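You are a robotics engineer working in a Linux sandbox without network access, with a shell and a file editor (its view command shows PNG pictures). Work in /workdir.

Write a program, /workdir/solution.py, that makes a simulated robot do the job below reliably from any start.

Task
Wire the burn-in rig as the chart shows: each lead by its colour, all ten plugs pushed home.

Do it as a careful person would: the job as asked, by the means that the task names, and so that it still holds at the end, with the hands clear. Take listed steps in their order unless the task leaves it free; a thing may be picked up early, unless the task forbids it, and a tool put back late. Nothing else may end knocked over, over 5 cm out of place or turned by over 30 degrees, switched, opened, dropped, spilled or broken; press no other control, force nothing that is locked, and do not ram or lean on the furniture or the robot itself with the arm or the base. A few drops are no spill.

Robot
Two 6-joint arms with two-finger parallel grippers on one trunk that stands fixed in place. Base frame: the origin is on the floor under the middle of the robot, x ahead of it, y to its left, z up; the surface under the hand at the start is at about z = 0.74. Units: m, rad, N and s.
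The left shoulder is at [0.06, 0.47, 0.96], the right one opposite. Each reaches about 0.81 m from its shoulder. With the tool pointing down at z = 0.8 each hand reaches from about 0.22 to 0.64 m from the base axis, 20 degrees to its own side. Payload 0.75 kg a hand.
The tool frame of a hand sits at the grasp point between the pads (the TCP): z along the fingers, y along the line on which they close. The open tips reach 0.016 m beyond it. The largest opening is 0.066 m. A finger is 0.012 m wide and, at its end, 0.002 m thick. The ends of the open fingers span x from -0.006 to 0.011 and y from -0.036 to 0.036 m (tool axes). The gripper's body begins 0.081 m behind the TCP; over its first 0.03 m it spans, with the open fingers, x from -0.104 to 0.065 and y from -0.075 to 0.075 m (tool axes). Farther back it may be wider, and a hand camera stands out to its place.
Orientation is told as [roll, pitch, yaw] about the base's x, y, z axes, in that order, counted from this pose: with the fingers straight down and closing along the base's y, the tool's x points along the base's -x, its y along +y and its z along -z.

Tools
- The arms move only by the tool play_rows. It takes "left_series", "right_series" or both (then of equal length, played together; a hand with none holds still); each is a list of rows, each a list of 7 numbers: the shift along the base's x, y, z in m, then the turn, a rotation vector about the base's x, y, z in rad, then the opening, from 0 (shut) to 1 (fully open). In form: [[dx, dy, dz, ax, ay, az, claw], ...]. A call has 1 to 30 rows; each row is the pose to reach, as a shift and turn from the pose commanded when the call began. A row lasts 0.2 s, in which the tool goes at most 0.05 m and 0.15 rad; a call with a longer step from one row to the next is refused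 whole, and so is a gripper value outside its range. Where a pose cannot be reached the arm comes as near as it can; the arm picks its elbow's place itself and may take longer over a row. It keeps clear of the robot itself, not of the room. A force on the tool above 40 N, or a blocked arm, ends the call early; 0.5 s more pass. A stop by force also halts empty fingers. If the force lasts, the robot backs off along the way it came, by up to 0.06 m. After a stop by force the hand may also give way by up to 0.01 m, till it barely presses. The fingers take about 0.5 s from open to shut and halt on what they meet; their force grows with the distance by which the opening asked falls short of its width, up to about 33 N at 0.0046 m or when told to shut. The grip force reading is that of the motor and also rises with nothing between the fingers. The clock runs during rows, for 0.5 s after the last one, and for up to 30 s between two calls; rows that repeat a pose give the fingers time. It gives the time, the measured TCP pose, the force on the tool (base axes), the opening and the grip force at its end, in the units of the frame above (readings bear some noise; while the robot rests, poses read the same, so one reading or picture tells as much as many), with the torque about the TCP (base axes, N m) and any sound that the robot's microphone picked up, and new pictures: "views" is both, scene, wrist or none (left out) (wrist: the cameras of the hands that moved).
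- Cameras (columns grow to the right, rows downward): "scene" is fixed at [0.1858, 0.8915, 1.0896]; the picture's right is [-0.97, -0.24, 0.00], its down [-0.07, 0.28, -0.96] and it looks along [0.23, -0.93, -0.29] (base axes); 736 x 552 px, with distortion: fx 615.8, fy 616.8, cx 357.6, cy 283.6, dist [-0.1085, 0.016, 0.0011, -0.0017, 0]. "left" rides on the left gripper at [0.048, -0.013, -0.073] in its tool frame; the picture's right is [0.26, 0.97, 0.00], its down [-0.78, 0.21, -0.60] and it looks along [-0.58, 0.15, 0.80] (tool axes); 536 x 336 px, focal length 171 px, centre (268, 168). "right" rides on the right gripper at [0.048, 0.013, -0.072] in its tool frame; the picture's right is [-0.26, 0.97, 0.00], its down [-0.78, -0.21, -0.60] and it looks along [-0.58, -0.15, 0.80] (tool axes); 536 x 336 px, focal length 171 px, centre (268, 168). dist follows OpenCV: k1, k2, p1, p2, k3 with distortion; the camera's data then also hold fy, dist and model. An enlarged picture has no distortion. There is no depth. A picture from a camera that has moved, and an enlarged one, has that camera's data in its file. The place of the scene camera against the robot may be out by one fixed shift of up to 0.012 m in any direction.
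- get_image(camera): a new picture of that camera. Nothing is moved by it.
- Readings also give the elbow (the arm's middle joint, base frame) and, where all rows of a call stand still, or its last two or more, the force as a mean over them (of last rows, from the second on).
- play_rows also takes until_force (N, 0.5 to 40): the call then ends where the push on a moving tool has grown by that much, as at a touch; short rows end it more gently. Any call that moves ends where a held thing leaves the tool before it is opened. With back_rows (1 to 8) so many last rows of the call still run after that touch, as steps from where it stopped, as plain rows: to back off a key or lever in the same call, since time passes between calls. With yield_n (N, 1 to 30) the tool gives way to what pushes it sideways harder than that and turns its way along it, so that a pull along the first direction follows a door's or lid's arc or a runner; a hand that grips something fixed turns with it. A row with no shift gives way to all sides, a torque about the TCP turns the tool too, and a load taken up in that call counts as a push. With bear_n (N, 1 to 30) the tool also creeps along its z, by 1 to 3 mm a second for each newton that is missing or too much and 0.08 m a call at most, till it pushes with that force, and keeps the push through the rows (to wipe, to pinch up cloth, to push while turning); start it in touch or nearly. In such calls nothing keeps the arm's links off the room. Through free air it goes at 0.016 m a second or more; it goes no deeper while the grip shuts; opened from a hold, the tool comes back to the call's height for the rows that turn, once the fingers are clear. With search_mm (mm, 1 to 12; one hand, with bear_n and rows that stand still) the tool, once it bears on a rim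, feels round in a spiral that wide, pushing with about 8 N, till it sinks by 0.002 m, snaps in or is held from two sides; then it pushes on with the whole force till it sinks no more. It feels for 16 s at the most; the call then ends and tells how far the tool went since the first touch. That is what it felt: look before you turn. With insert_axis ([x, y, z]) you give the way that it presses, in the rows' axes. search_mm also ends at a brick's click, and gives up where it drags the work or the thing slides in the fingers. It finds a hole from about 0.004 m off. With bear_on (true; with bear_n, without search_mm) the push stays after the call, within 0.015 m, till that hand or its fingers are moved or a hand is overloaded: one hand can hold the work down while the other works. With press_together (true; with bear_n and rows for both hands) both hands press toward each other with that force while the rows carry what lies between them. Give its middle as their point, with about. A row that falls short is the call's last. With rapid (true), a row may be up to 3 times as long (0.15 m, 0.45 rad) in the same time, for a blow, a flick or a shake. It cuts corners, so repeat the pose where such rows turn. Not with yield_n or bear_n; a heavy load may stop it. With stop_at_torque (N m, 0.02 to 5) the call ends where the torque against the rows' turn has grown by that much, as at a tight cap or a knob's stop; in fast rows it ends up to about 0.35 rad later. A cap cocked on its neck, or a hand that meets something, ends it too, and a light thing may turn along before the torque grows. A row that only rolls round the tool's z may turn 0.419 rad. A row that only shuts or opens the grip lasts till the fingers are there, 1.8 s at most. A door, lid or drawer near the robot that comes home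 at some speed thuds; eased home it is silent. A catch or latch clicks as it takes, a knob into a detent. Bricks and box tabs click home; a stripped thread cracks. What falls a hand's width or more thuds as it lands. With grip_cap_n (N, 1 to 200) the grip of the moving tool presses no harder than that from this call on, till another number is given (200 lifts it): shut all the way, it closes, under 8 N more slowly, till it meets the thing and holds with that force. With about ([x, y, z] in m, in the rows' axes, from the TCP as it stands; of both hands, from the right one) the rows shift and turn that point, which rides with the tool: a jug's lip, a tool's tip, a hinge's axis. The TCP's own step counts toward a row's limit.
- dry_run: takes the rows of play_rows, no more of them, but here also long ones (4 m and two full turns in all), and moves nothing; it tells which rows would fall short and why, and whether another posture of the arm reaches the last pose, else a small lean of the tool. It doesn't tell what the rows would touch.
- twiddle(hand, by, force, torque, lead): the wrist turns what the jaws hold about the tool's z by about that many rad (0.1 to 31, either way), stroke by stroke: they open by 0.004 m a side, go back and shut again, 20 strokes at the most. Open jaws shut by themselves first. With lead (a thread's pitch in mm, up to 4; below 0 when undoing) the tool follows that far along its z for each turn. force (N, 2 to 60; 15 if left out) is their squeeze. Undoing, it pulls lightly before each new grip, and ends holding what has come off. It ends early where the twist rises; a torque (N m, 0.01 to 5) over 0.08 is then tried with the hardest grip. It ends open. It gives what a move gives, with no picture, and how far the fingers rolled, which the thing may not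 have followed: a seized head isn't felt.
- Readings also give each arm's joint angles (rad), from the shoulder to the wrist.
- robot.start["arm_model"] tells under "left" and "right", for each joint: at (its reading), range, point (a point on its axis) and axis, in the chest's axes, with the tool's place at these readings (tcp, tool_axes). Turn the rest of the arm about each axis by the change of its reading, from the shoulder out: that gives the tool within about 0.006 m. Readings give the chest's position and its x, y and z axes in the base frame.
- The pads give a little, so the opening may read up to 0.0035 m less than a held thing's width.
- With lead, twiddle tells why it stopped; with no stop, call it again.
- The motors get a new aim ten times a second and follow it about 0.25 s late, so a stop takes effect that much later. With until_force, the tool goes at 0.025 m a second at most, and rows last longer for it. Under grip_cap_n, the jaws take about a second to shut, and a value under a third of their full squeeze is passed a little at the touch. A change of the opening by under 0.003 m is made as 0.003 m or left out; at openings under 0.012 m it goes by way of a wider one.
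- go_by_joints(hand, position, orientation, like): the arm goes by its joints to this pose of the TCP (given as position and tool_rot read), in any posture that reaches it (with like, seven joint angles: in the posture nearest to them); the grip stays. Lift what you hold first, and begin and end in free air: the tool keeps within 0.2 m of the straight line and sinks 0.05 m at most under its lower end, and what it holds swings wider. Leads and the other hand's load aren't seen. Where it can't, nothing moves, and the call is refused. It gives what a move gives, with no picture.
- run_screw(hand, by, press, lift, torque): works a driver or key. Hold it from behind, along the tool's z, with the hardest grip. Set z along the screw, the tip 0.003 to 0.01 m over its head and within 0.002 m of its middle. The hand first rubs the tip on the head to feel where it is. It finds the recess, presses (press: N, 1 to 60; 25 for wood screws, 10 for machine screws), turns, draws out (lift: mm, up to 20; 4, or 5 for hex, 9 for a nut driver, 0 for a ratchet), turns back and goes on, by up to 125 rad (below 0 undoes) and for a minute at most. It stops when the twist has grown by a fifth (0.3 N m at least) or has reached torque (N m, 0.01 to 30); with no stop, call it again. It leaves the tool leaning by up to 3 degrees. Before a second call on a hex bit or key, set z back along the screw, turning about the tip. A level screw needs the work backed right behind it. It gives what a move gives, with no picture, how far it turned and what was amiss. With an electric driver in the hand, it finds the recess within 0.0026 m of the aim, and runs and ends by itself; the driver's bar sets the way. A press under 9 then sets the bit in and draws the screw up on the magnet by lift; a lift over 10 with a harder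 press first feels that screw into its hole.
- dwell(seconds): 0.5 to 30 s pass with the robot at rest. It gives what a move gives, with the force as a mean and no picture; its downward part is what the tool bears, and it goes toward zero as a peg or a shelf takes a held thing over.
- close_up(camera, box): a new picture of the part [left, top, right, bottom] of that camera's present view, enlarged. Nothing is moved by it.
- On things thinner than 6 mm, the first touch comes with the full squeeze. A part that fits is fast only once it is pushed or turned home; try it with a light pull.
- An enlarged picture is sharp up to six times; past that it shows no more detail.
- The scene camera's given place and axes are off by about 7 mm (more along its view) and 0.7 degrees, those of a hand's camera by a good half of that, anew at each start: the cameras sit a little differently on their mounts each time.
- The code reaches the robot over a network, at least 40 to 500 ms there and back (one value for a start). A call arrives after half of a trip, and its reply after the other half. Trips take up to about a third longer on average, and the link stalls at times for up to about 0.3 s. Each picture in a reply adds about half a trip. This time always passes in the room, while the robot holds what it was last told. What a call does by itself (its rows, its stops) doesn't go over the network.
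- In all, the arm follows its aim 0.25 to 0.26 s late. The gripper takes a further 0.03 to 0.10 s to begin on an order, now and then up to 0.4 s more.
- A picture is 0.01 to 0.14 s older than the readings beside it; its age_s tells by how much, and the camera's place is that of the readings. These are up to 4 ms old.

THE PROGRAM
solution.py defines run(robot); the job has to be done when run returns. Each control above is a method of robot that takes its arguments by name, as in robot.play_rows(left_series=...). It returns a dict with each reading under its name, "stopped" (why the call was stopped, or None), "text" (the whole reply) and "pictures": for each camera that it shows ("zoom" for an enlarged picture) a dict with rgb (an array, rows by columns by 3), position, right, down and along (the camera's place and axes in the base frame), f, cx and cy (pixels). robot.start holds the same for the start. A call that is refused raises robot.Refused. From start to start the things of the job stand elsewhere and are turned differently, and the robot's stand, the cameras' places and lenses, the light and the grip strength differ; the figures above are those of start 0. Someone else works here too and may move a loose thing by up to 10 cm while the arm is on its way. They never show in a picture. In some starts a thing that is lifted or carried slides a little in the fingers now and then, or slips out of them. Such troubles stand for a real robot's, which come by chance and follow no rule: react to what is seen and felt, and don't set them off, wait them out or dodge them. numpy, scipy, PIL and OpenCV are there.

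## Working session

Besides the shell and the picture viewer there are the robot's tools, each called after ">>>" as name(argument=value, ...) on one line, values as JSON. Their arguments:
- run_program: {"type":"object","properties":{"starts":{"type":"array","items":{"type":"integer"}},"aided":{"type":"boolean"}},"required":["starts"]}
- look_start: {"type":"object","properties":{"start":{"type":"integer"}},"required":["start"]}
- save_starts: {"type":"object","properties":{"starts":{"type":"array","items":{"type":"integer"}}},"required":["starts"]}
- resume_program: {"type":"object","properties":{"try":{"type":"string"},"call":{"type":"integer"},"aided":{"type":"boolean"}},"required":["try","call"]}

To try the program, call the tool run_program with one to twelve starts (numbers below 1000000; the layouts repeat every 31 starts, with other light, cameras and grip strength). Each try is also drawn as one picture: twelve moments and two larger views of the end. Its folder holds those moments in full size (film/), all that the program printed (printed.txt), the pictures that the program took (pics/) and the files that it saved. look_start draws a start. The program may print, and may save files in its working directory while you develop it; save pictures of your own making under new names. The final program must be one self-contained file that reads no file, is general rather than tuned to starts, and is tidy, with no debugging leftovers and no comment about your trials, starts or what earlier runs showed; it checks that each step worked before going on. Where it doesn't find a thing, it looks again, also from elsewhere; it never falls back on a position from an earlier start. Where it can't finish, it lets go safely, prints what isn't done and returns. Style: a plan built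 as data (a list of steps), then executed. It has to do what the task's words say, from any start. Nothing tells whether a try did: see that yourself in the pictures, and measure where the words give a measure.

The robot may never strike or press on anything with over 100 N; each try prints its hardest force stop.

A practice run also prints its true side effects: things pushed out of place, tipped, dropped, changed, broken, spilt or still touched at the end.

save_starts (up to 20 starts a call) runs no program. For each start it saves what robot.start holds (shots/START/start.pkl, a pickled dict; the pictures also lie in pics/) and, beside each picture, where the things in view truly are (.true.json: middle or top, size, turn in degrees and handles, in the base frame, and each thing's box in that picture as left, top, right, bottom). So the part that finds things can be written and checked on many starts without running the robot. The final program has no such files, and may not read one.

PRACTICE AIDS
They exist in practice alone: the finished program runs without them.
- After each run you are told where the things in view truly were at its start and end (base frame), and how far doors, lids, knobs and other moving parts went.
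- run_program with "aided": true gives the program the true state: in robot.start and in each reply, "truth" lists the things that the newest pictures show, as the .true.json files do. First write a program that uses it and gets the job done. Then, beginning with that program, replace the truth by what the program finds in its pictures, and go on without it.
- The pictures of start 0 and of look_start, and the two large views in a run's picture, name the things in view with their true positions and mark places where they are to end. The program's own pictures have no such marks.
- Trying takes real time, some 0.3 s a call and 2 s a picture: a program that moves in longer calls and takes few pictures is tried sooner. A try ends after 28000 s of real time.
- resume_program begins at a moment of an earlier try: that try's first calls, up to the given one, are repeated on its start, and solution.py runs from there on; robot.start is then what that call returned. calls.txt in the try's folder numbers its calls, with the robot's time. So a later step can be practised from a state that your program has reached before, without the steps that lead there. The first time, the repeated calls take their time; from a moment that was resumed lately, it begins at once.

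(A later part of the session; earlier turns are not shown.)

View /workdir/v/sc0.png

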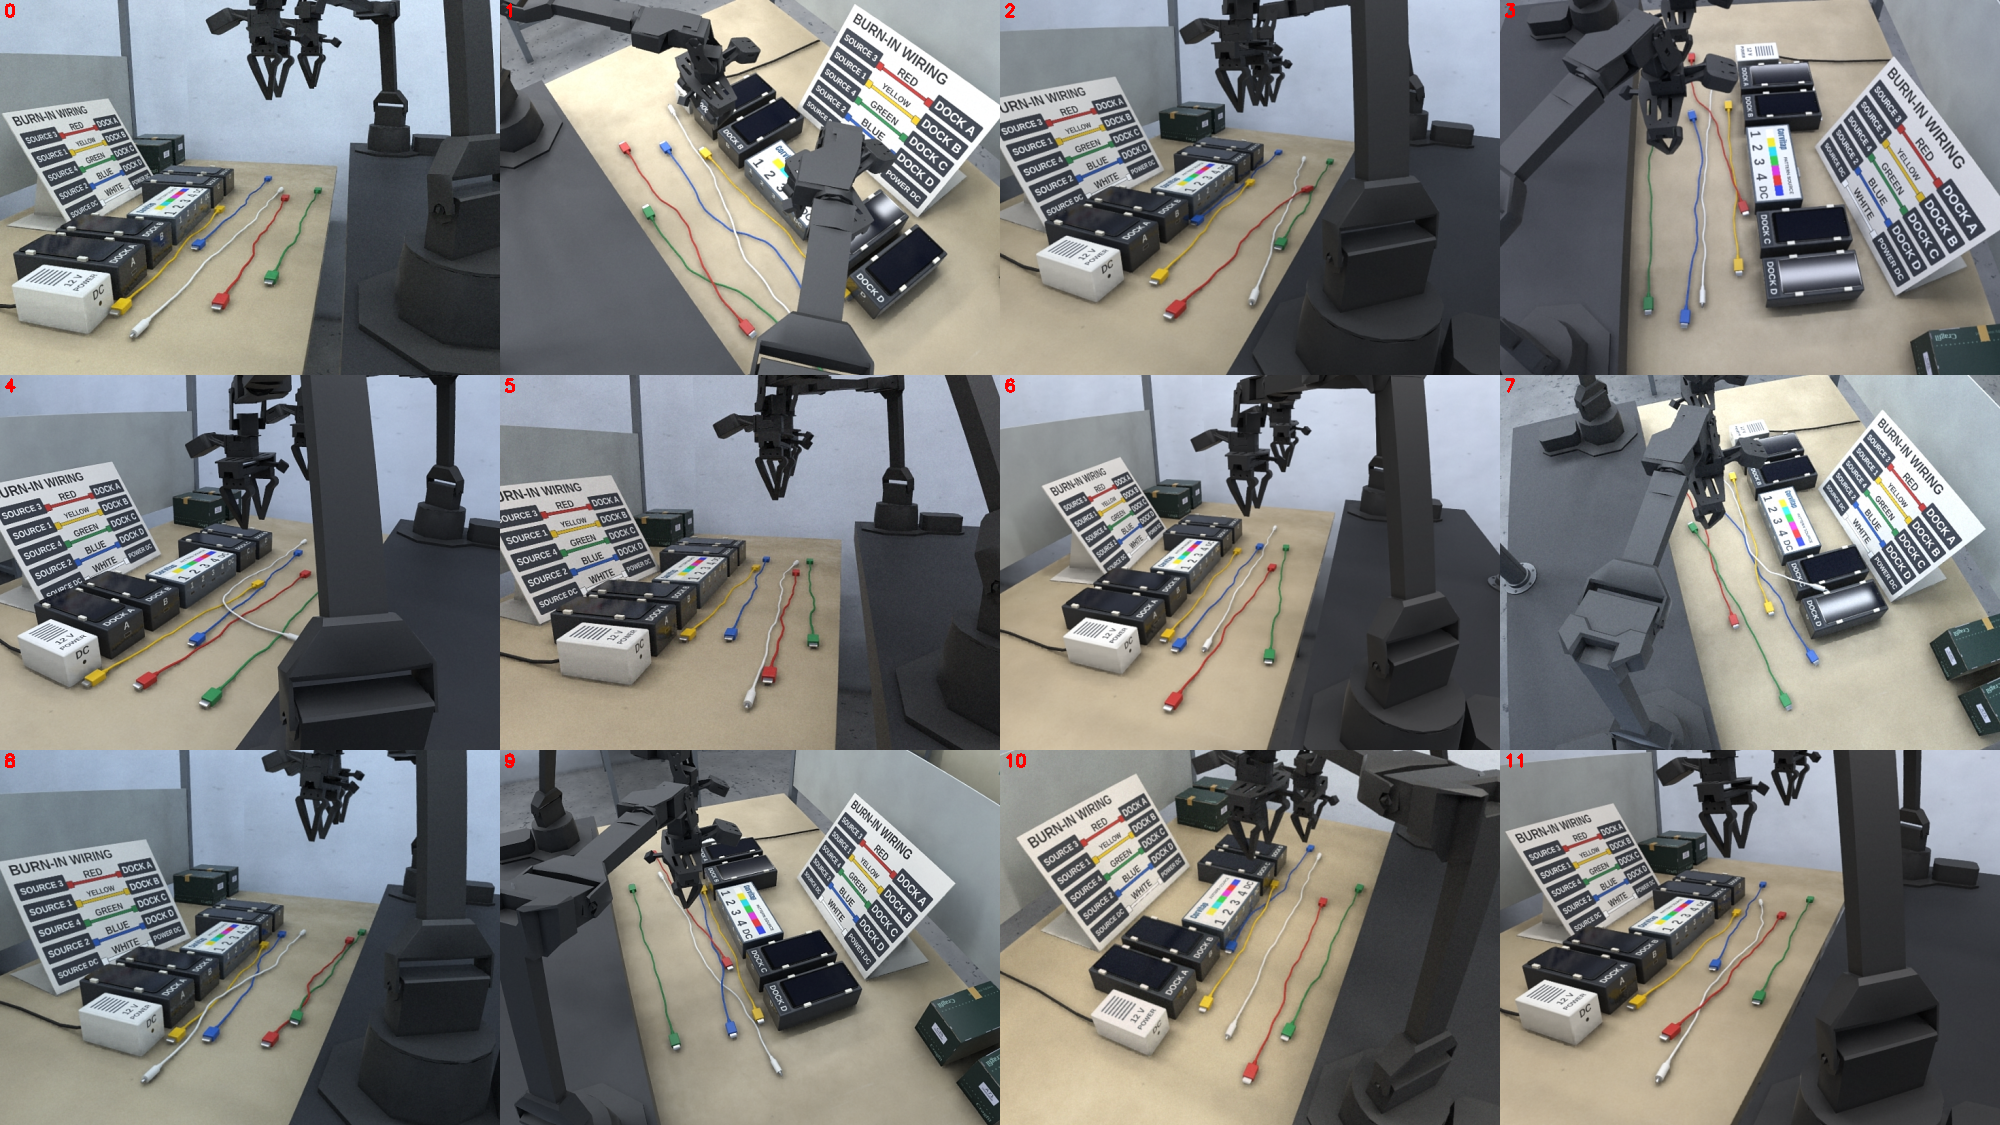

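View /workdir/v/sc1.png

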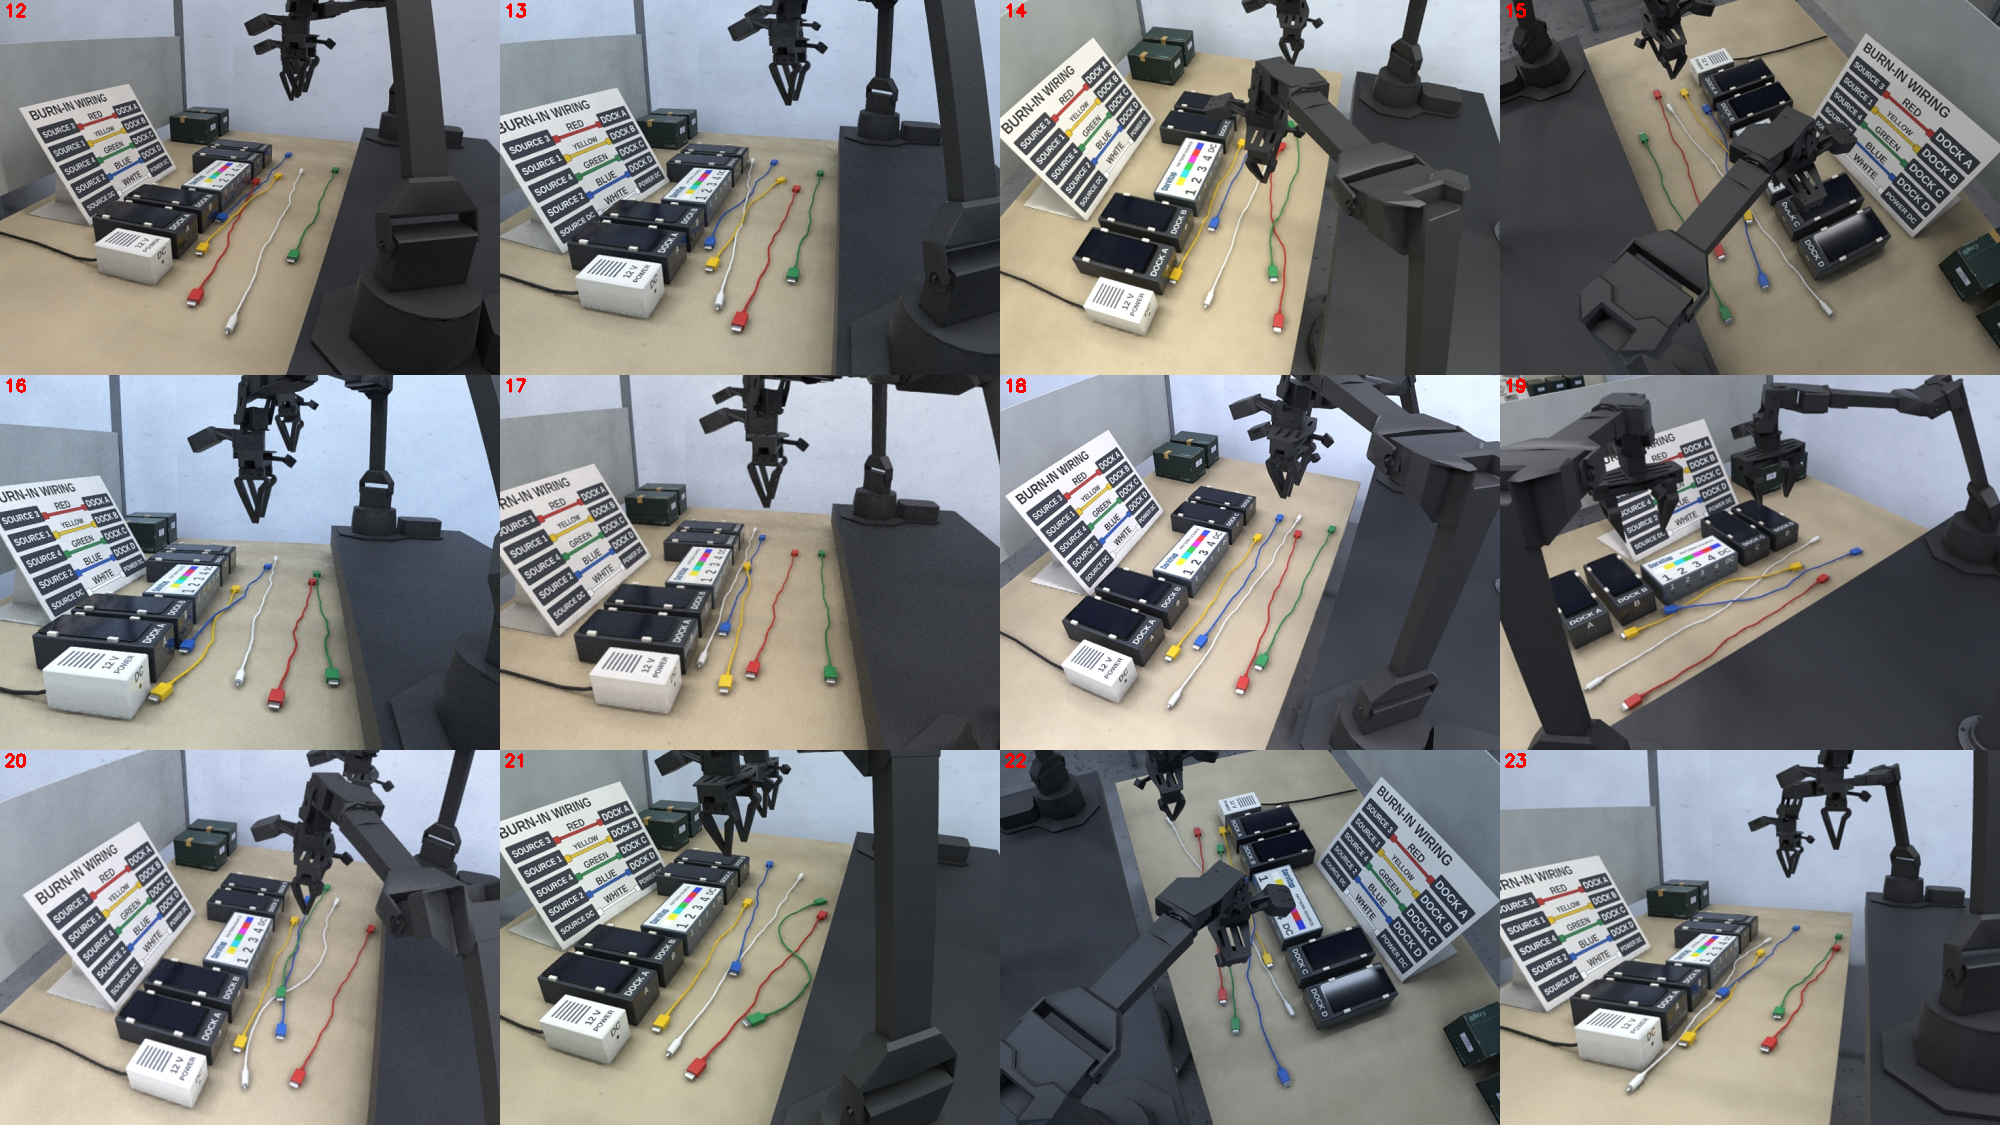

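View /workdir/v/sc2.png

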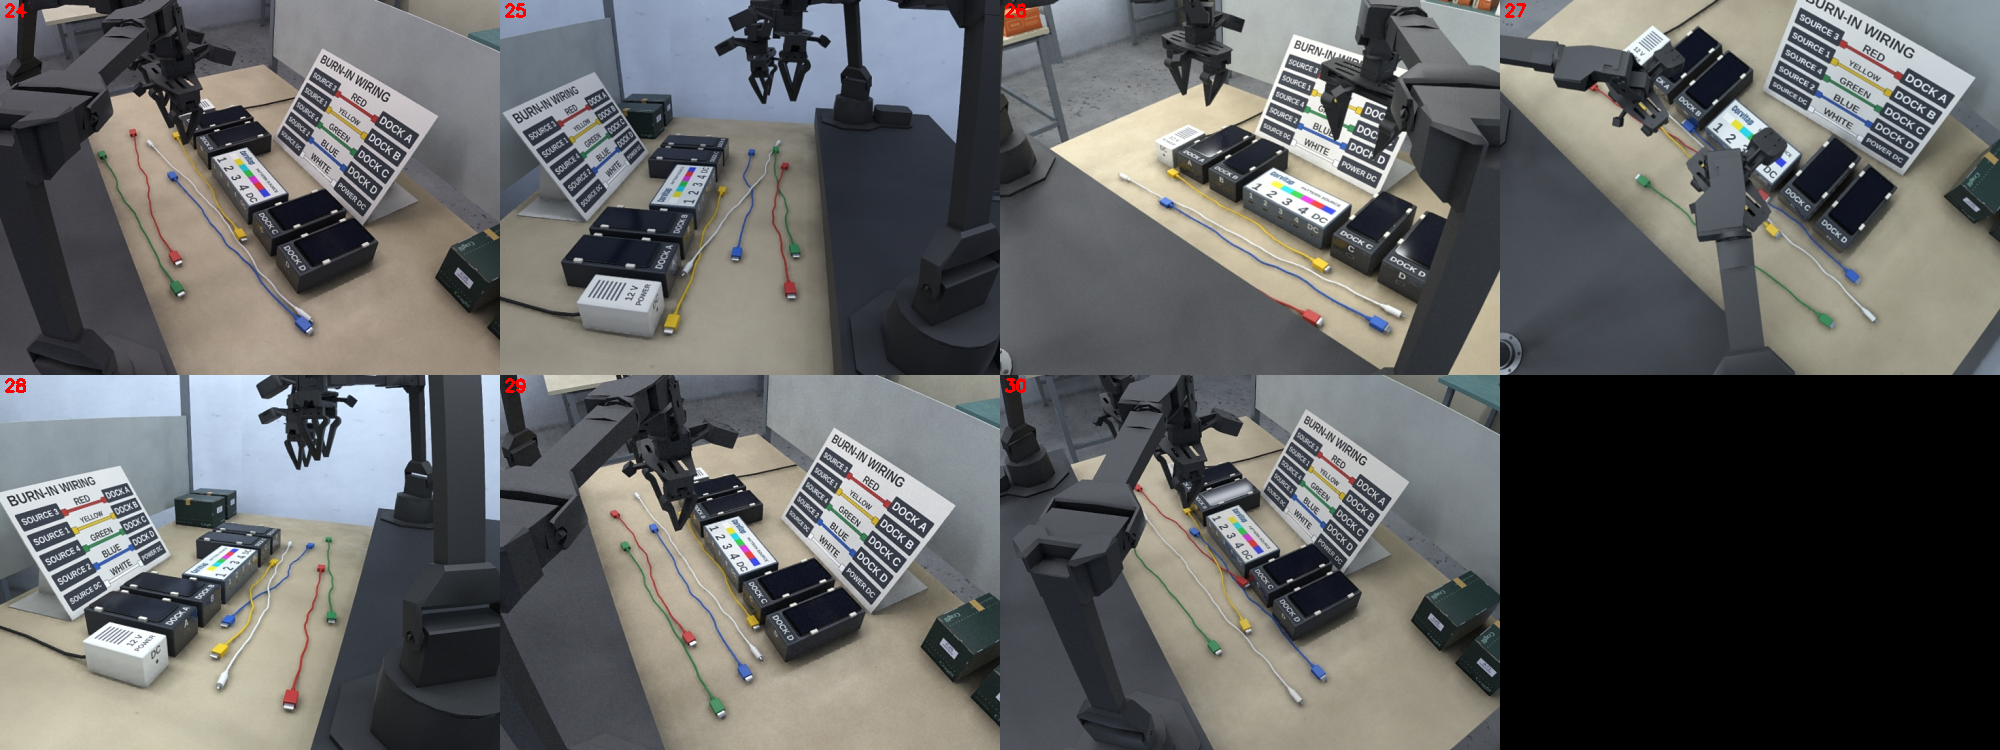

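```bash
cd /workdir; python3 -c "
import json,pickle
for s in range(31):
    T={}
    for c in ['scene','left','right']:
        for t in json.load(open(f'shots/{s}/pics/000_{c}.true.json'))['things']:
            if 'lead' not in t['name']: T[(t['name'],tuple(t['centre']))]=t
    d=pickle.load(open(f'shots/{s}/start.pkl','rb'))
    print(s,d['chest position'],d['chest axes'][0],d['left_position'],d['right_position'],d['pictures']['scene']['position'])
    print('   ',' '.join(f\"{t['name'][0]}({t['centre'][0]:.2f},{t['centre'][1]:.2f},{t['centre'][2]:.3f},{t.get('yaw'):.0f},{t.get('tilt')})\" for k,t in sorted(T.items())))
"
```

```text
0 [0.0001, 0.0001, 0.9601] [1.0, 0.0004, 0.0] [0.3193, 0.1527, 1.0478] [0.2718, -0.0964, 1.0586] [0.1858 0.8915 1.0896]
    b(0.43,-0.39,0.746,176,90) b(0.46,0.15,0.746,-4,90) g(0.26,-0.28,0.746,176,90) g(0.30,0.26,0.746,-4,90) r(0.34,-0.19,0.746,179,90) r(0.36,0.35,0.746,-1,90) w(0.37,-0.27,0.746,174,90) w(0.44,0.44,0.746,-6,90) y(0.49,-0.06,0.746,179,90) y(0.50,0.40,0.746,-1,90)
1 [0.0, 0.0001, 0.9601] [1.0, 0.0, 0.0] [0.3894, 0.1489, 0.9709] [0.3743, -0.1847, 1.0099] [ 0.0728 -0.4107  1.6497]
    b(0.35,0.29,0.746,-2,90) b(0.37,-0.24,0.746,162,90) g(0.22,0.15,0.746,-6,90) g(0.32,-0.38,0.746,-170,90) r(0.24,-0.19,0.746,-176,90) r(0.27,0.35,0.746,-2,90) w(0.32,-0.31,0.746,172,90) w(0.43,0.39,0.746,-8,90) y(0.42,0.21,0.746,4,90) y(0.45,-0.25,0.746,-176,90)
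2 [0.0002, -0.0, 0.9601] [1.0, 0.0004, 0.0] [0.3233, 0.1441, 1.0172] [0.3878, -0.1516, 0.9716] [0.0437 0.7992 1.1506]
    b(0.44,-0.43,0.746,180,90) b(0.45,0.11,0.746,0,90) g(0.25,0.14,0.746,2,90) g(0.27,-0.41,0.746,-178,90) r(0.27,-0.15,0.748,158,90) r(0.33,0.39,0.746,-4,90) w(0.24,0.31,0.746,9,90) w(0.35,-0.39,0.746,-171,90) y(0.40,0.32,0.746,4,90) y(0.43,-0.14,0.746,-179,90)
3 [-0.0, 0.0001, 0.9599] [1.0, 0.0004, 0.0] [0.3294, 0.1287, 1.0126] [0.3105, -0.1697, 1.0799] [ 0.3898 -0.6136  1.6289]
    b(0.29,-0.38,0.746,172,90) b(0.32,0.15,0.746,11,90) g(0.21,-0.35,0.746,180,90) g(0.21,0.19,0.746,0,90) r(0.33,0.39,0.746,-4,90) r(0.43,-0.14,0.746,-167,89) w(0.33,-0.34,0.746,176,90) w(0.38,0.37,0.746,5,90) y(0.41,-0.28,0.746,178,90) y(0.42,0.18,0.746,-2,90)
4 [0.0, 0.0001, 0.96] [1.0, 0.0, 0.0] [0.3423, 0.0854, 0.9711] [0.3174, -0.1556, 1.023] [0.018  0.7022 1.159 ]
    b(0.41,0.15,0.746,2,90) b(0.43,-0.39,0.746,-178,90) g(0.28,-0.26,0.746,178,90) g(0.30,0.28,0.746,-2,90) r(0.35,-0.24,0.746,173,90) r(0.41,0.30,0.746,-7,90) w(0.26,0.07,0.746,84,90) w(0.45,-0.50,0.746,179,90) y(0.43,-0.12,0.746,171,90) y(0.49,0.33,0.746,-2,90)
5 [0.0001, 0.0, 0.96] [1.0, 0.0004, 0.0] [0.3435, 0.0799, 0.9949] [0.361, -0.2102, 1.0192] [0.2305 0.8414 1.0712]
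    b(0.41,0.18,0.746,3,90) b(0.44,-0.36,0.746,-177,90) g(0.26,0.17,0.746,5,90) g(0.31,-0.37,0.746,-175,90) r(0.32,0.30,0.746,3,90) r(0.34,-0.24,0.746,-175,90) w(0.33,0.37,0.746,1,90) w(0.35,-0.34,0.746,170,90) y(0.45,-0.27,0.746,176,90) y(0.48,0.20,0.746,-4,90)
6 [-0.0, 0.0, 0.9602] [1.0, 0.0, 0.0] [0.3293, 0.1282, 1.0054] [0.3218, -0.1453, 1.0367] [0.1458 0.8115 1.2009]
    b(0.42,-0.28,0.746,178,90) b(0.44,0.26,0.746,-2,90) g(0.26,0.25,0.746,8,90) g(0.34,-0.29,0.746,-172,90) r(0.35,-0.14,0.746,176,90) r(0.39,0.40,0.746,-4,90) w(0.39,0.25,0.746,2,90) w(0.41,-0.47,0.746,-178,90) y(0.48,-0.22,0.746,180,90) y(0.48,0.24,0.746,0,90)
7 [0.0001, -0.0, 0.96] [1.0, 0.0, 0.0] [0.3203, 0.1503, 1.0564] [0.2631, -0.1201, 1.0839] [ 0.205  -0.5784  1.6494]
    b(0.34,0.16,0.746,20,90) b(0.44,-0.37,0.746,-168,90) g(0.25,0.09,0.746,15,89) g(0.35,-0.45,0.746,-172,90) r(0.26,0.32,0.746,2,90) r(0.29,-0.22,0.746,-177,90) w(0.33,0.42,0.746,17,90) w(0.51,-0.23,0.805,-125,88) y(0.38,-0.22,0.746,-180,90) y(0.42,0.24,0.746,-4,90)
8 [0.0, -0.0, 0.9601] [1.0, 0.0, 0.0] [0.269, 0.1084, 1.0636] [0.2735, -0.0918, 1.0774] [0.0926 0.8949 1.1484]
    b(0.38,0.32,0.746,2,90) b(0.43,-0.22,0.746,-176,90) g(0.22,-0.32,0.746,175,90) g(0.26,0.22,0.748,5,89) r(0.24,-0.24,0.746,175,90) r(0.28,0.30,0.746,-5,90) w(0.38,-0.25,0.746,177,90) w(0.42,0.45,0.746,-3,90) y(0.44,0.35,0.746,0,90) y(0.45,-0.12,0.746,-175,90)
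9 [0.0001, -0.0001, 0.9598] [1.0, 0.0, 0.0] [0.3924, 0.1408, 0.9714] [0.3359, -0.1087, 0.9941] [ 0.2428 -0.6999  1.481 ]
    b(0.36,-0.29,0.746,175,90) b(0.43,0.25,0.746,-8,90) g(0.24,-0.27,0.746,-180,90) g(0.24,0.27,0.746,0,90) r(0.34,0.43,0.746,8,90) r(0.42,-0.11,0.746,-175,90) w(0.34,0.30,0.746,7,90) w(0.42,-0.40,0.746,-175,90) y(0.43,-0.28,0.746,179,90) y(0.44,0.19,0.746,-1,90)
10 [0.0002, 0.0001, 0.9601] [1.0, 0.0, 0.0] [0.3561, 0.2191, 1.0665] [0.3463, -0.0595, 0.9709] [0.1458 0.7763 1.3809]
    b(0.41,-0.39,0.746,176,90) b(0.45,0.14,0.746,5,90) g(0.22,-0.23,0.746,177,90) g(0.25,0.32,0.746,-3,90) r(0.28,0.43,0.746,2,90) r(0.30,-0.12,0.746,-178,90) w(0.35,0.36,0.746,2,90) w(0.38,-0.35,0.746,-178,90) y(0.42,0.32,0.746,4,90) y(0.45,-0.14,0.746,-175,89)
11 [-0.0002, 0.0, 0.96] [1.0, 0.0, 0.0] [0.3313, 0.1242, 1.0253] [0.3156, -0.1582, 1.0753] [0.0656 0.7579 1.1927]
    b(0.41,0.05,0.746,8,90) b(0.49,-0.49,0.746,-172,90) g(0.28,0.13,0.746,3,90) g(0.31,-0.41,0.746,-177,90) r(0.36,-0.26,0.746,179,90) r(0.38,0.28,0.746,-8,89) w(0.34,0.37,0.746,8,90) w(0.44,-0.33,0.746,-156,90) y(0.48,-0.23,0.746,-174,90) y(0.48,0.23,0.746,-3,90)
12 [-0.0002, 0.0, 0.96] [1.0, 0.0, 0.0] [0.2835, 0.0592, 1.0503] [0.3592, -0.2126, 0.9989] [0.1225 0.8516 1.1552]
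    b(0.42,-0.45,0.746,177,90) b(0.45,0.09,0.746,-3,90) g(0.24,-0.35,0.746,179,90) g(0.25,0.20,0.746,-1,90) r(0.37,0.38,0.746,6,90) r(0.44,-0.16,0.746,-172,88) w(0.29,0.42,0.746,4,90) w(0.34,-0.29,0.746,-176,90) y(0.40,-0.23,0.746,176,90) y(0.43,0.23,0.746,5,90)
13 [0.0002, 0.0001, 0.96] [1.0, 0.0, 0.0] [0.2821, 0.066, 1.0433] [0.3063, -0.1778, 1.0774] [0.2064 0.7997 1.1686]
    b(0.38,-0.41,0.746,176,90) b(0.43,0.13,0.746,6,90) g(0.23,-0.34,0.746,178,90) g(0.25,0.20,0.746,-2,90) r(0.29,-0.20,0.746,177,90) r(0.32,0.34,0.746,-3,90) w(0.36,0.31,0.746,7,90) w(0.45,-0.40,0.746,-173,90) y(0.34,-0.25,0.746,158,90) y(0.40,0.20,0.746,-3,90)
14 [-0.0002, -0.0001, 0.9599] [1.0, 0.0, 0.0] [0.3451, 0.074, 0.9706] [0.3517, -0.226, 1.0543] [0.2563 0.5927 1.4751]
    b(0.45,-0.47,0.746,178,90) b(0.46,0.07,0.746,-2,90) g(0.30,0.16,0.746,17,90) g(0.35,-0.37,0.746,-154,90) r(0.26,0.27,0.746,5,90) r(0.36,-0.25,0.746,173,90) w(0.38,-0.45,0.746,177,90) w(0.41,0.26,0.746,-3,90) y(0.48,-0.24,0.746,177,90) y(0.50,0.23,0.746,-2,90)
15 [-0.0001, -0.0, 0.9599] [1.0, 0.0, 0.0] [0.3359, 0.1115, 1.0457] [0.4186, -0.2774, 1.0106] [ 0.1827 -0.5608  1.6545]
    b(0.35,-0.32,0.746,171,90) b(0.44,0.21,0.746,5,90) g(0.24,0.19,0.746,0,90) g(0.24,-0.35,0.746,-180,90) r(0.29,-0.21,0.746,176,90) r(0.33,0.33,0.746,-4,90) w(0.35,0.26,0.746,7,90) w(0.45,-0.45,0.746,-169,90) w(0.80,-0.17,0.873,-82,0) y(0.39,-0.16,0.748,165,91) y(0.41,0.30,0.746,-2,90)
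16 [0.0002, -0.0, 0.96] [1.0, 0.0, 0.0] [0.3389, 0.0987, 0.9712] [0.3037, -0.1819, 1.0837] [0.2491 0.7834 1.0734]
    b(0.36,-0.37,0.746,173,90) b(0.45,0.16,0.746,-3,90) g(0.20,0.22,0.746,2,90) g(0.22,-0.32,0.746,-178,90) r(0.23,-0.25,0.746,175,90) r(0.28,0.29,0.746,-5,90) w(0.34,0.25,0.746,1,90) w(0.35,-0.46,0.746,-177,90) y(0.42,-0.15,0.746,179,90) y(0.44,0.31,0.746,-14,90)
17 [-0.0, -0.0001, 0.96] [1.0, 0.0, 0.0] [0.3431, 0.0834, 1.0219] [0.3984, -0.2854, 1.0641] [0.2869 0.7079 1.1795]
    b(0.40,-0.46,0.746,178,90) b(0.42,0.09,0.746,-2,90) g(0.21,-0.35,0.746,180,90) g(0.22,0.19,0.746,0,90) r(0.29,-0.34,0.746,174,90) r(0.35,0.20,0.746,-6,90) w(0.44,-0.53,0.746,180,90) w(0.44,0.19,0.746,0,90) y(0.39,0.24,0.746,3,90) y(0.42,-0.22,0.748,-170,90)
18 [0.0001, 0.0, 0.9601] [1.0, 0.0004, 0.0] [0.2974, 0.1935, 1.0867] [0.3491, -0.033, 0.97] [0.1411 0.7845 1.3923]
    b(0.42,-0.22,0.746,-178,90) b(0.43,0.33,0.746,-5,90) g(0.26,-0.22,0.746,177,90) g(0.29,0.32,0.746,-3,90) r(0.30,0.39,0.746,4,90) r(0.34,-0.15,0.746,-176,90) w(0.37,-0.24,0.746,176,90) w(0.41,0.47,0.746,-4,90) y(0.45,-0.09,0.746,178,90) y(0.47,0.37,0.746,-2,90)
19 [-0.0, 0.0, 0.96] [1.0, 0.0, 0.0] [0.3516, 0.226, 1.0285] [0.3461, -0.0632, 0.9995] [-0.2165  0.4749  1.3865]
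    b(0.31,-0.36,0.746,168,90) b(0.43,0.16,0.748,-29,85) g(0.21,-0.20,0.746,179,90) g(0.22,0.35,0.746,-1,90) r(0.26,0.34,0.746,3,90) r(0.29,-0.20,0.746,-177,90) w(0.35,0.39,0.746,7,90) w(0.43,-0.32,0.746,-176,90) y(0.37,-0.18,0.746,166,90) y(0.42,0.26,0.746,-5,90)
20 [-0.0, -0.0, 0.96] [1.0, 0.0, 0.0] [0.3523, 0.0178, 0.9996] [0.2949, -0.196, 1.0906] [0.2672 0.6245 1.3492]
    b(0.36,0.11,0.746,7,90) b(0.40,-0.43,0.746,-175,90) g(0.35,-0.53,0.746,173,90) g(0.38,0.01,0.752,7,87) r(0.20,-0.33,0.746,170,90) r(0.30,0.20,0.746,-10,90) w(0.31,-0.45,0.746,174,90) w(0.39,0.24,0.746,16,90) y(0.42,-0.30,0.746,179,90) y(0.42,0.16,0.746,-1,90)
21 [0.0, 0.0001, 0.9601] [1.0, 0.0, 0.0] [0.3297, 0.1272, 1.0382] [0.3675, -0.1974, 0.9963] [0.1066 0.7208 1.2704]
    b(0.35,0.07,0.748,6,90) b(0.42,-0.47,0.746,-174,90) g(0.23,-0.27,0.746,141,90) g(0.27,0.20,0.746,-42,90) r(0.21,-0.20,0.746,169,90) r(0.32,0.33,0.746,-12,90) w(0.31,-0.40,0.746,175,90) w(0.38,0.31,0.746,-5,90) y(0.41,-0.20,0.746,179,90) y(0.42,0.26,0.746,-1,90)
22 [0.0, -0.0002, 0.9602] [1.0, 0.0004, 0.0] [0.3335, 0.1162, 1.0497] [0.3447, -0.2364, 1.0056] [ 0.2577 -0.5759  1.647 ]
    b(0.40,-0.45,0.746,-177,90) b(0.49,0.08,0.746,-15,89) g(0.33,-0.30,0.746,164,90) g(0.47,0.22,0.746,-14,90) r(0.33,-0.22,0.746,166,90) r(0.42,0.31,0.746,-6,90) w(0.35,0.39,0.746,10,90) w(0.47,-0.31,0.746,-173,90) y(0.47,-0.17,0.746,176,90) y(0.50,0.29,0.746,-4,90)
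23 [0.0, 0.0, 0.9599] [1.0, 0.0, 0.0] [0.2591, 0.1295, 1.0729] [0.3909, -0.1421, 0.9713] [0.2174 0.9493 1.133 ]
    b(0.40,-0.36,0.746,172,90) b(0.47,0.18,0.748,-8,90) g(0.26,-0.30,0.746,173,90) g(0.34,0.23,0.746,1,90) r(0.25,-0.19,0.746,171,90) r(0.33,0.35,0.746,-10,90) w(0.46,-0.20,0.746,165,90) w(0.50,0.50,0.746,-4,90) y(0.46,-0.09,0.746,178,90) y(0.47,0.37,0.746,-2,90)
24 [-0.0, 0.0001, 0.9598] [1.0, 0.0, 0.0] [0.3477, 0.0617, 1.0161] [0.3145, -0.1614, 1.0523] [ 0.1388 -0.7572  1.4369]
    b(0.36,0.09,0.746,8,90) b(0.43,-0.45,0.746,-168,90) g(0.20,0.28,0.746,4,90) g(0.24,-0.26,0.746,-172,90) r(0.27,-0.18,0.746,-175,90) r(0.32,0.36,0.746,-7,90) w(0.35,0.28,0.746,10,90) w(0.44,-0.43,0.746,-164,90) y(0.43,-0.18,0.748,-180,90) y(0.43,0.28,0.746,-1,90)
25 [0.0001, 0.0, 0.9599] [1.0, 0.0, 0.0] [0.2659, 0.1159, 1.0719] [0.33, -0.124, 0.9997] [0.26   0.8173 1.2424]
    b(0.35,0.19,0.746,0,90) b(0.39,-0.35,0.746,-179,90) g(0.24,0.16,0.746,10,90) g(0.31,-0.38,0.749,-177,92) r(0.24,0.28,0.746,9,90) r(0.27,-0.26,0.746,172,90) w(0.30,-0.45,0.746,168,90) w(0.44,0.25,0.746,-10,89) y(0.43,0.39,0.746,0,90) y(0.43,-0.08,0.746,-180,90)
26 [-0.0, 0.0002, 0.9601] [1.0, 0.0004, 0.0] [0.3353, 0.1123, 1.0374] [0.3413, -0.2412, 1.0656] [-0.2188 -0.5057  1.4124]
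    b(0.30,0.20,0.746,2,90) b(0.32,-0.34,0.746,-178,90) g(0.19,-0.38,0.746,-179,90) r(0.20,0.29,0.746,5,90) r(0.25,-0.25,0.746,-175,90) w(0.29,0.36,0.746,5,90) w(0.36,-0.35,0.746,-175,90) y(0.37,-0.18,0.746,178,90) y(0.39,0.28,0.746,-2,90)
27 [0.0, 0.0001, 0.9601] [1.0, 0.0, 0.0] [0.3381, 0.1026, 0.9716] [0.31, -0.1699, 1.047] [ 0.1787 -0.3266  1.8179]
    b(0.44,-0.43,0.746,179,90) b(0.45,0.11,0.746,-1,90) g(0.27,0.09,0.746,5,90) g(0.32,-0.45,0.746,-175,90) r(0.36,0.39,0.746,8,90) r(0.44,-0.15,0.750,-175,90) w(0.40,-0.52,0.746,177,90) w(0.43,0.19,0.746,1,90) y(0.39,-0.22,0.746,180,90) y(0.40,0.24,0.746,3,89)
28 [0.0, 0.0001, 0.9599] [1.0, 0.0, 0.0] [0.2741, 0.093, 1.0843] [0.3715, -0.1907, 1.0263] [0.1426 0.8216 1.1467]
    b(0.37,-0.35,0.746,175,90) b(0.42,0.18,0.746,-2,90) g(0.22,0.09,0.746,10,90) g(0.32,-0.45,0.746,-170,90) r(0.24,0.36,0.746,6,90) r(0.30,-0.18,0.746,-174,90) w(0.35,0.36,0.746,7,90) w(0.43,-0.34,0.746,-173,90) y(0.39,0.29,0.746,-7,90) y(0.43,-0.17,0.746,178,90)
29 [-0.0, 0.0002, 0.9602] [1.0, 0.0004, 0.0] [0.3232, 0.1422, 1.0263] [0.3107, -0.1683, 1.0643] [ 0.1773 -0.6893  1.4284]
    b(0.35,0.23,0.746,3,90) b(0.37,-0.31,0.746,-177,90) g(0.25,0.19,0.746,6,90) g(0.29,-0.36,0.746,-176,90) r(0.26,0.35,0.746,15,90) r(0.30,-0.18,0.746,-172,90) w(0.35,0.43,0.746,5,90) w(0.41,-0.28,0.746,-175,90) y(0.45,-0.21,0.746,-180,90) y(0.45,0.26,0.746,0,90)
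30 [0.0002, 0.0, 0.96] [1.0, 0.0, 0.0] [0.2786, 0.0794, 1.0642] [0.3083, -0.1739, 1.0931] [ 0.1143 -0.7272  1.5241]
    b(0.42,0.07,0.746,8,88) b(0.46,-0.47,0.746,-176,90) g(0.23,0.24,0.746,7,90) g(0.29,-0.30,0.746,-173,90) r(0.35,0.36,0.746,8,90) r(0.45,-0.17,0.749,-166,90) w(0.32,0.22,0.746,5,90) w(0.39,-0.49,0.746,-175,90) y(0.38,-0.29,0.746,175,90) y(0.44,0.17,0.746,2,90)
```

```bash
cd /workdir; cat > solution.py <<'E'
import numpy as np, pickle, time
from scipy.spatial.transform import Rotation as Ro
R0=np.diag([-1.,1,-1])
def rpy(r): return Ro.from_euler('xyz',r).as_matrix()@R0
class A:
    def __init__(s,robot,h):
        s.r=robot; s.h=h; s.p=np.array(robot.start[h+'_position']); s.R=rpy(robot.start[h+'_tool_rot']); s.g=1
    def go(s,p,R,g=None,**k):
        if g is not None: s.g=g
        d=np.array(p)-s.p; w=Ro.from_matrix(R@s.R.T).as_rotvec()
        n=int(max(1,np.ceil(np.linalg.norm(d)/0.04),np.ceil(np.linalg.norm(w)/0.14)))
        rows=[[*(d*(i+1)/n),*(w*(i+1)/n),s.g] for i in range(n)]
        rows=[[float(x) for x in r] for r in rows]
        o=s.r.play_rows(**{s.h+'_series':rows+rows[-1:]*2},**k)
        s.p=np.array(p); s.R=R
        print('GO',s.h,p,o['text'])
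        return o
def run(robot):
    L=A(robot,'left'); Rr=A(robot,'right')
    log=[]
    Rr.go([0.3,-0.35,1.0],rpy([0,0,0]))
    for y in [0.05,0.2,0.38]:
        o=L.go([0.42,y,0.86],rpy([0,0,0]),views='wrist'); log.append(o)
        o=L.go([0.46,y,0.79],rpy([0,0,0]),views='wrist'); log.append(o)
        o=robot.close_up(camera='left',box=[200,110,380,222]); log.append(o); print(o['text'])
        o=robot.close_up(camera='left',box=[240,140,330,196]); log.append(o)
        L.go([0.42,y,0.86],rpy([0,0,0]))
    L.go([0.36,0.36,0.82],rpy([0,0,np.pi/2]),views='both')
    o=L.go([0.36,0.41,0.80],rpy([0,0,-np.pi/2*0]),views='both'); log.append(o)
    o=L.go([0.36,0.42,0.78],rpy([0,0,-np.pi/2]),views='both'); log.append(o)
    o=robot.close_up(camera='left',box=[200,110,380,222]); log.append(o)
    L.go([0.36,0.42,0.9],rpy([0,0,0]))
    pickle.dump(log,open('log.pkl','wb'))
E
```

```text
(no output)
```

>>> run_program(starts=[0], aided=true)

```text
start 0: the program ran to its end; ended at 37 s after 21 calls; force stops 0; side effects: none; picture: runs/004_start0/film.png
truly, at the start (base frame, m): red lead middle [0.349, 0.078, 0.743]; red plug middle [0.357, 0.35, 0.746], turned -1.0 degrees; red plug middle [0.342, -0.193, 0.746], turned 179.0 degrees; yellow lead middle [0.492, 0.168, 0.743]; yellow plug middle [0.496, 0.4, 0.746], turned -1.0 degrees; yellow plug middle [0.487, -0.063, 0.746], turned 179.0 degrees; green lead middle [0.279, -0.013, 0.743]; green plug middle [0.296, 0.258, 0.746], turned -4.0 degrees; green plug middle [0.262, -0.284, 0.746], turned 176.0 degrees; blue lead middle [0.445, -0.116, 0.743]; blue plug middle [0.463, 0.155, 0.746], turned -4.0 degrees; blue plug middle [0.427, -0.387, 0.746], turned 176.0 degrees; white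 lead middle [0.406, 0.089, 0.742]; white plug middle [0.444, 0.444, 0.746], turned -6.0 degrees; white plug middle [0.367, -0.266, 0.746], turned 174.0 degrees
truly, at the end (base frame, m): red lead middle [0.349, 0.078, 0.743]; red plug middle [0.357, 0.35, 0.746], turned -1.0 degrees; red plug middle [0.342, -0.193, 0.746], turned 179.0 degrees; yellow lead middle [0.492, 0.168, 0.743]; yellow plug middle [0.496, 0.4, 0.746], turned -1.0 degrees; yellow plug middle [0.487, -0.063, 0.746], turned 179.0 degrees; green lead middle [0.279, -0.013, 0.743]; green plug middle [0.296, 0.258, 0.746], turned -4.0 degrees; green plug middle [0.262, -0.284, 0.746], turned 176.0 degrees; blue lead middle [0.445, -0.116, 0.743]; blue plug middle [0.463, 0.155, 0.746], turned -4.0 degrees; blue plug middle [0.427, -0.387, 0.746], turned 176.0 degrees; white lead middle [0.406, 0.089, 0.742]; white plug middle [0.444, 0.444, 0.746], turned -6.0 degrees; white plug middle [0.367, -0.266, 0.746], turned 174.0 degrees
ft_mean force: [0.05, -0.55, 1.87]
left_moment: [-0.02, 0.04, -0.01]
left_finger_gap: 0.0659
left_finger_force: 0.1
left_joint angles: [0.192, 0.201, 0.0, 2.276, 0.024, 0.658, 0.169]
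left_elbow: [0.1759, 0.4469, 1.242]
right_position: [0.2982, -0.3506, 1.0036]
right_tool_rot: [0.007, 0.005, -0.004]
right_wrist_force: [1.7, 0.8, 0.4]
right_mean force: [1.27, 1.24, 0.1]
right_moment: [-0.01, 0.01, -0.02]
right_finger_gap: 0.0659
right_finger_force: 0.1
right_joint angles: [0.457, -0.283, 0.0, 2.061, 0.01, 1.367, 0.457]
right_elbow: [0.036, -0.4821, 1.2651]
left joints allow a turn about the tool's z of: [3.142, -2.793]
chest position: [0.0001, 0.0001, 0.9601]
chest axes: [[1.0, 0.0, 0.0], [0.0, 1.0, 0.0], [0.0, 0.0, 1.0]]
GO left [0.36, 0.42, 0.78] time: 32.5
left_position: [0.355, 0.4189, 0.7856]
left_tool_rot: [-0.033, -0.012, -1.569]
left_wrist_force: [-2.7, 0.2, 1.9]
left_mean force: [-2.8, 0.07, 1.31]
left_moment: [-0.03, 0.03, 0.08]
left_finger_gap: 0.0659
left_finger_force: 0.0
left_joint angles: [0.161, 0.269, 0.0, 2.278, 0.028, 0.627, -1.433]
left_elbow: [0.1949, 0.4482, 1.2331]
right_position: [0.298, -0.3507, 1.0034]
right_tool_rot: [0.009, 0.005, -0.004]
right_wrist_force: [1.5, 1.0, 0.5]
right_mean force: [1.29, 1.15, -0.12]
right_moment: [-0.02, 0.03, -0.04]
right_finger_gap: 0.0659
right_finger_force: 0.0
right_joint angles: [0.457, -0.284, 0.0, 2.061, 0.01, 1.367, 0.457]
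right_elbow: [0.036, -0.4821, 1.2651]
left joints allow a turn about the tool's z of: [1.571, -4.363]
chest position: [0.0001, 0.0001, 0.9601]
chest axes: [[1.0, 0.0, 0.0], [0.0, 1.0, 0.0], [0.0, 0.0, 1.0]]
GO left [0.36, 0.42, 0.9] time: 36.5
left_position: [0.3537, 0.4209, 0.8981]
left_tool_rot: [-0.011, 0.021, -0.007]
left_wrist_force: [0.7, -0.9, -3.8]
left_mean force: [0.48, 0.23, -2.55]
left_moment: [-0.06, -0.05, -0.06]
left_finger_gap: 0.0659
left_finger_force: 0.1
left_joint angles: [0.155, -0.031, 0.0, 2.18, 0.016, 1.012, 0.14]
left_elbow: [0.1099, 0.4619, 1.262]
right_position: [0.298, -0.3507, 1.0035]
right_tool_rot: [0.009, 0.005, -0.004]
right_wrist_force: [0.8, 1.1, 0.1]
right_mean force: [0.76, 0.68, 0.15]
right_moment: [-0.01, -0.02, -0.05]
right_finger_gap: 0.0659
right_finger_force: 0.0
right_joint angles: [0.457, -0.284, 0.0, 2.061, 0.01, 1.367, 0.457]
right_elbow: [0.036, -0.4821, 1.2651]
left joints allow a turn about the tool's z of: [3.142, -2.793]
chest position: [0.0001, 0.0001, 0.9601]
chest axes: [[1.0, 0.0, 0.0], [0.0, 1.0, 0.0], [0.0, 0.0, 1.0]]
```

```bash
cd /workdir; ls runs/004_start0 runs/004_start0/*/; cat runs/004_start0/calls.txt | cut -c1-200; grep -E "^GO|^left_pos|^left_tool|^left_mean" runs/004_start0/printed.txt | paste - - - - | cut -c1-220
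```

```text
runs/004_start0:
calls.txt
film
film.png
log.pkl
pics
printed.txt
solution.py

runs/004_start0/film/:
00_0s.png
01_7s.png
02_7s.png
03_13s.png
04_19s.png
05_19s.png
06_25s.png
07_25s.png
08_29s.png
09_32s.png
10_32s.png
11_37s.png

runs/004_start0/pics/:
000_left.json
000_left.png
000_right.json
000_right.png
000_scene.json
000_scene.png
002_left.json
002_left.png
003_left.json
003_left.png
005_zoom.json
005_zoom.png
006_zoom.json
006_zoom.png
008_left.json
008_left.png
009_left.json
009_left.png
011_zoom.json
011_zoom.png
012_zoom.json
012_zoom.png
014_left.json
014_left.png
015_left.json
015_left.png
017_zoom.json
017_zoom.png
018_zoom.json
018_zoom.png
020_left.json
020_left.png
020_scene.json
020_scene.png
021_left.json
021_left.png
021_scene.json
021_scene.png
022_left.json
022_left.png
022_scene.json
022_scene.png
023_zoom.json
023_zoom.png
1 2.4 s play_rows
2 4.7 s play_rows
3 6.6 s play_rows
4 6.9 s close_up
5 7.2 s close_up
6 9.0 s play_rows
7 10.9 s play_rows
8 12.7 s play_rows
9 13.0 s close_up
10 13.3 s close_up
11 15.1 s play_rows
12 17.2 s play_rows
13 19.1 s play_rows
14 19.4 s close_up
15 19.7 s close_up
16 21.5 s play_rows
17 25.0 s play_rows
18 28.7 s play_rows
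19 32.5 s play_rows
20 32.9 s close_up
21 36.5 s play_rows
GO right [0.3, -0.35, 1.0] time: 2.4	left_position: [0.3191, 0.1528, 1.0479]	left_tool_rot: [0.017, 0.014, -0.002]	left_mean force: [-0.82, 1.61, -0.52]
GO left [0.42, 0.05, 0.86] time: 4.7	left_position: [0.4161, 0.0519, 0.8579]	left_tool_rot: [0.007, 0.007, -0.003]	left_mean force: [-5.09, 5.51, 0.36]
GO left [0.46, 0.05, 0.79] time: 6.6	left_position: [0.4547, 0.0533, 0.787]	left_tool_rot: [0.002, 0.002, 0.002]	left_mean force: [-6.27, 6.69, 1.15]
GO left [0.42, 0.05, 0.86] time: 9.0	left_position: [0.4181, 0.0538, 0.8464]	left_tool_rot: [0.01, 0.009, 0.0]	left_mean force: [6.5, -7.38, -1.41]
GO left [0.42, 0.2, 0.86] time: 10.9	left_position: [0.4173, 0.2018, 0.8537]	left_tool_rot: [0.004, 0.012, 0.004]	left_mean force: [4.8, -3.7, -1.69]
GO left [0.46, 0.2, 0.79] time: 12.7	left_position: [0.454, 0.2016, 0.7904]	left_tool_rot: [-0.004, 0.005, -0.001]	left_mean force: [-4.66, 2.75, 1.25]
GO left [0.42, 0.2, 0.86] time: 15.1	left_position: [0.4185, 0.2017, 0.8537]	left_tool_rot: [0.001, 0.01, 0.0]	left_mean force: [5.09, -3.05, -1.85]
GO left [0.42, 0.38, 0.86] time: 17.2	left_position: [0.4169, 0.3793, 0.8591]	left_tool_rot: [-0.01, 0.012, 0.002]	left_mean force: [4.58, -1.37, -1.71]
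GO left [0.46, 0.38, 0.79] time: 19.1	left_position: [0.4532, 0.3786, 0.7922]	left_tool_rot: [-0.012, 0.005, -0.002]	left_mean force: [-4.42, 0.32, 1.42]
GO left [0.42, 0.38, 0.86] time: 21.5	left_position: [0.4186, 0.3809, 0.8588]	left_tool_rot: [-0.012, 0.011, 0.002]	left_mean force: [4.84, -0.71, -1.18]
GO left [0.36, 0.36, 0.82] time: 25.0	left_position: [0.3578, 0.3613, 0.8216]	left_tool_rot: [0.005, -0.019, 1.567]	left_mean force: [4.1, -0.79, -1.77]
GO left [0.36, 0.41, 0.8] time: 28.7	left_position: [0.3585, 0.4086, 0.8062]	left_tool_rot: [-0.016, -0.005, -0.003]	left_mean force: [0.05, -0.55, 1.87]
GO left [0.36, 0.42, 0.78] time: 32.5	left_position: [0.355, 0.4189, 0.7856]	left_tool_rot: [-0.033, -0.012, -1.569]	left_mean force: [-2.8, 0.07, 1.31]
GO left [0.36, 0.42, 0.9] time: 36.5	left_position: [0.3537, 0.4209, 0.8981]	left_tool_rot: [-0.011, 0.021, -0.007]	left_mean force: [0.48, 0.23, -2.55]
```

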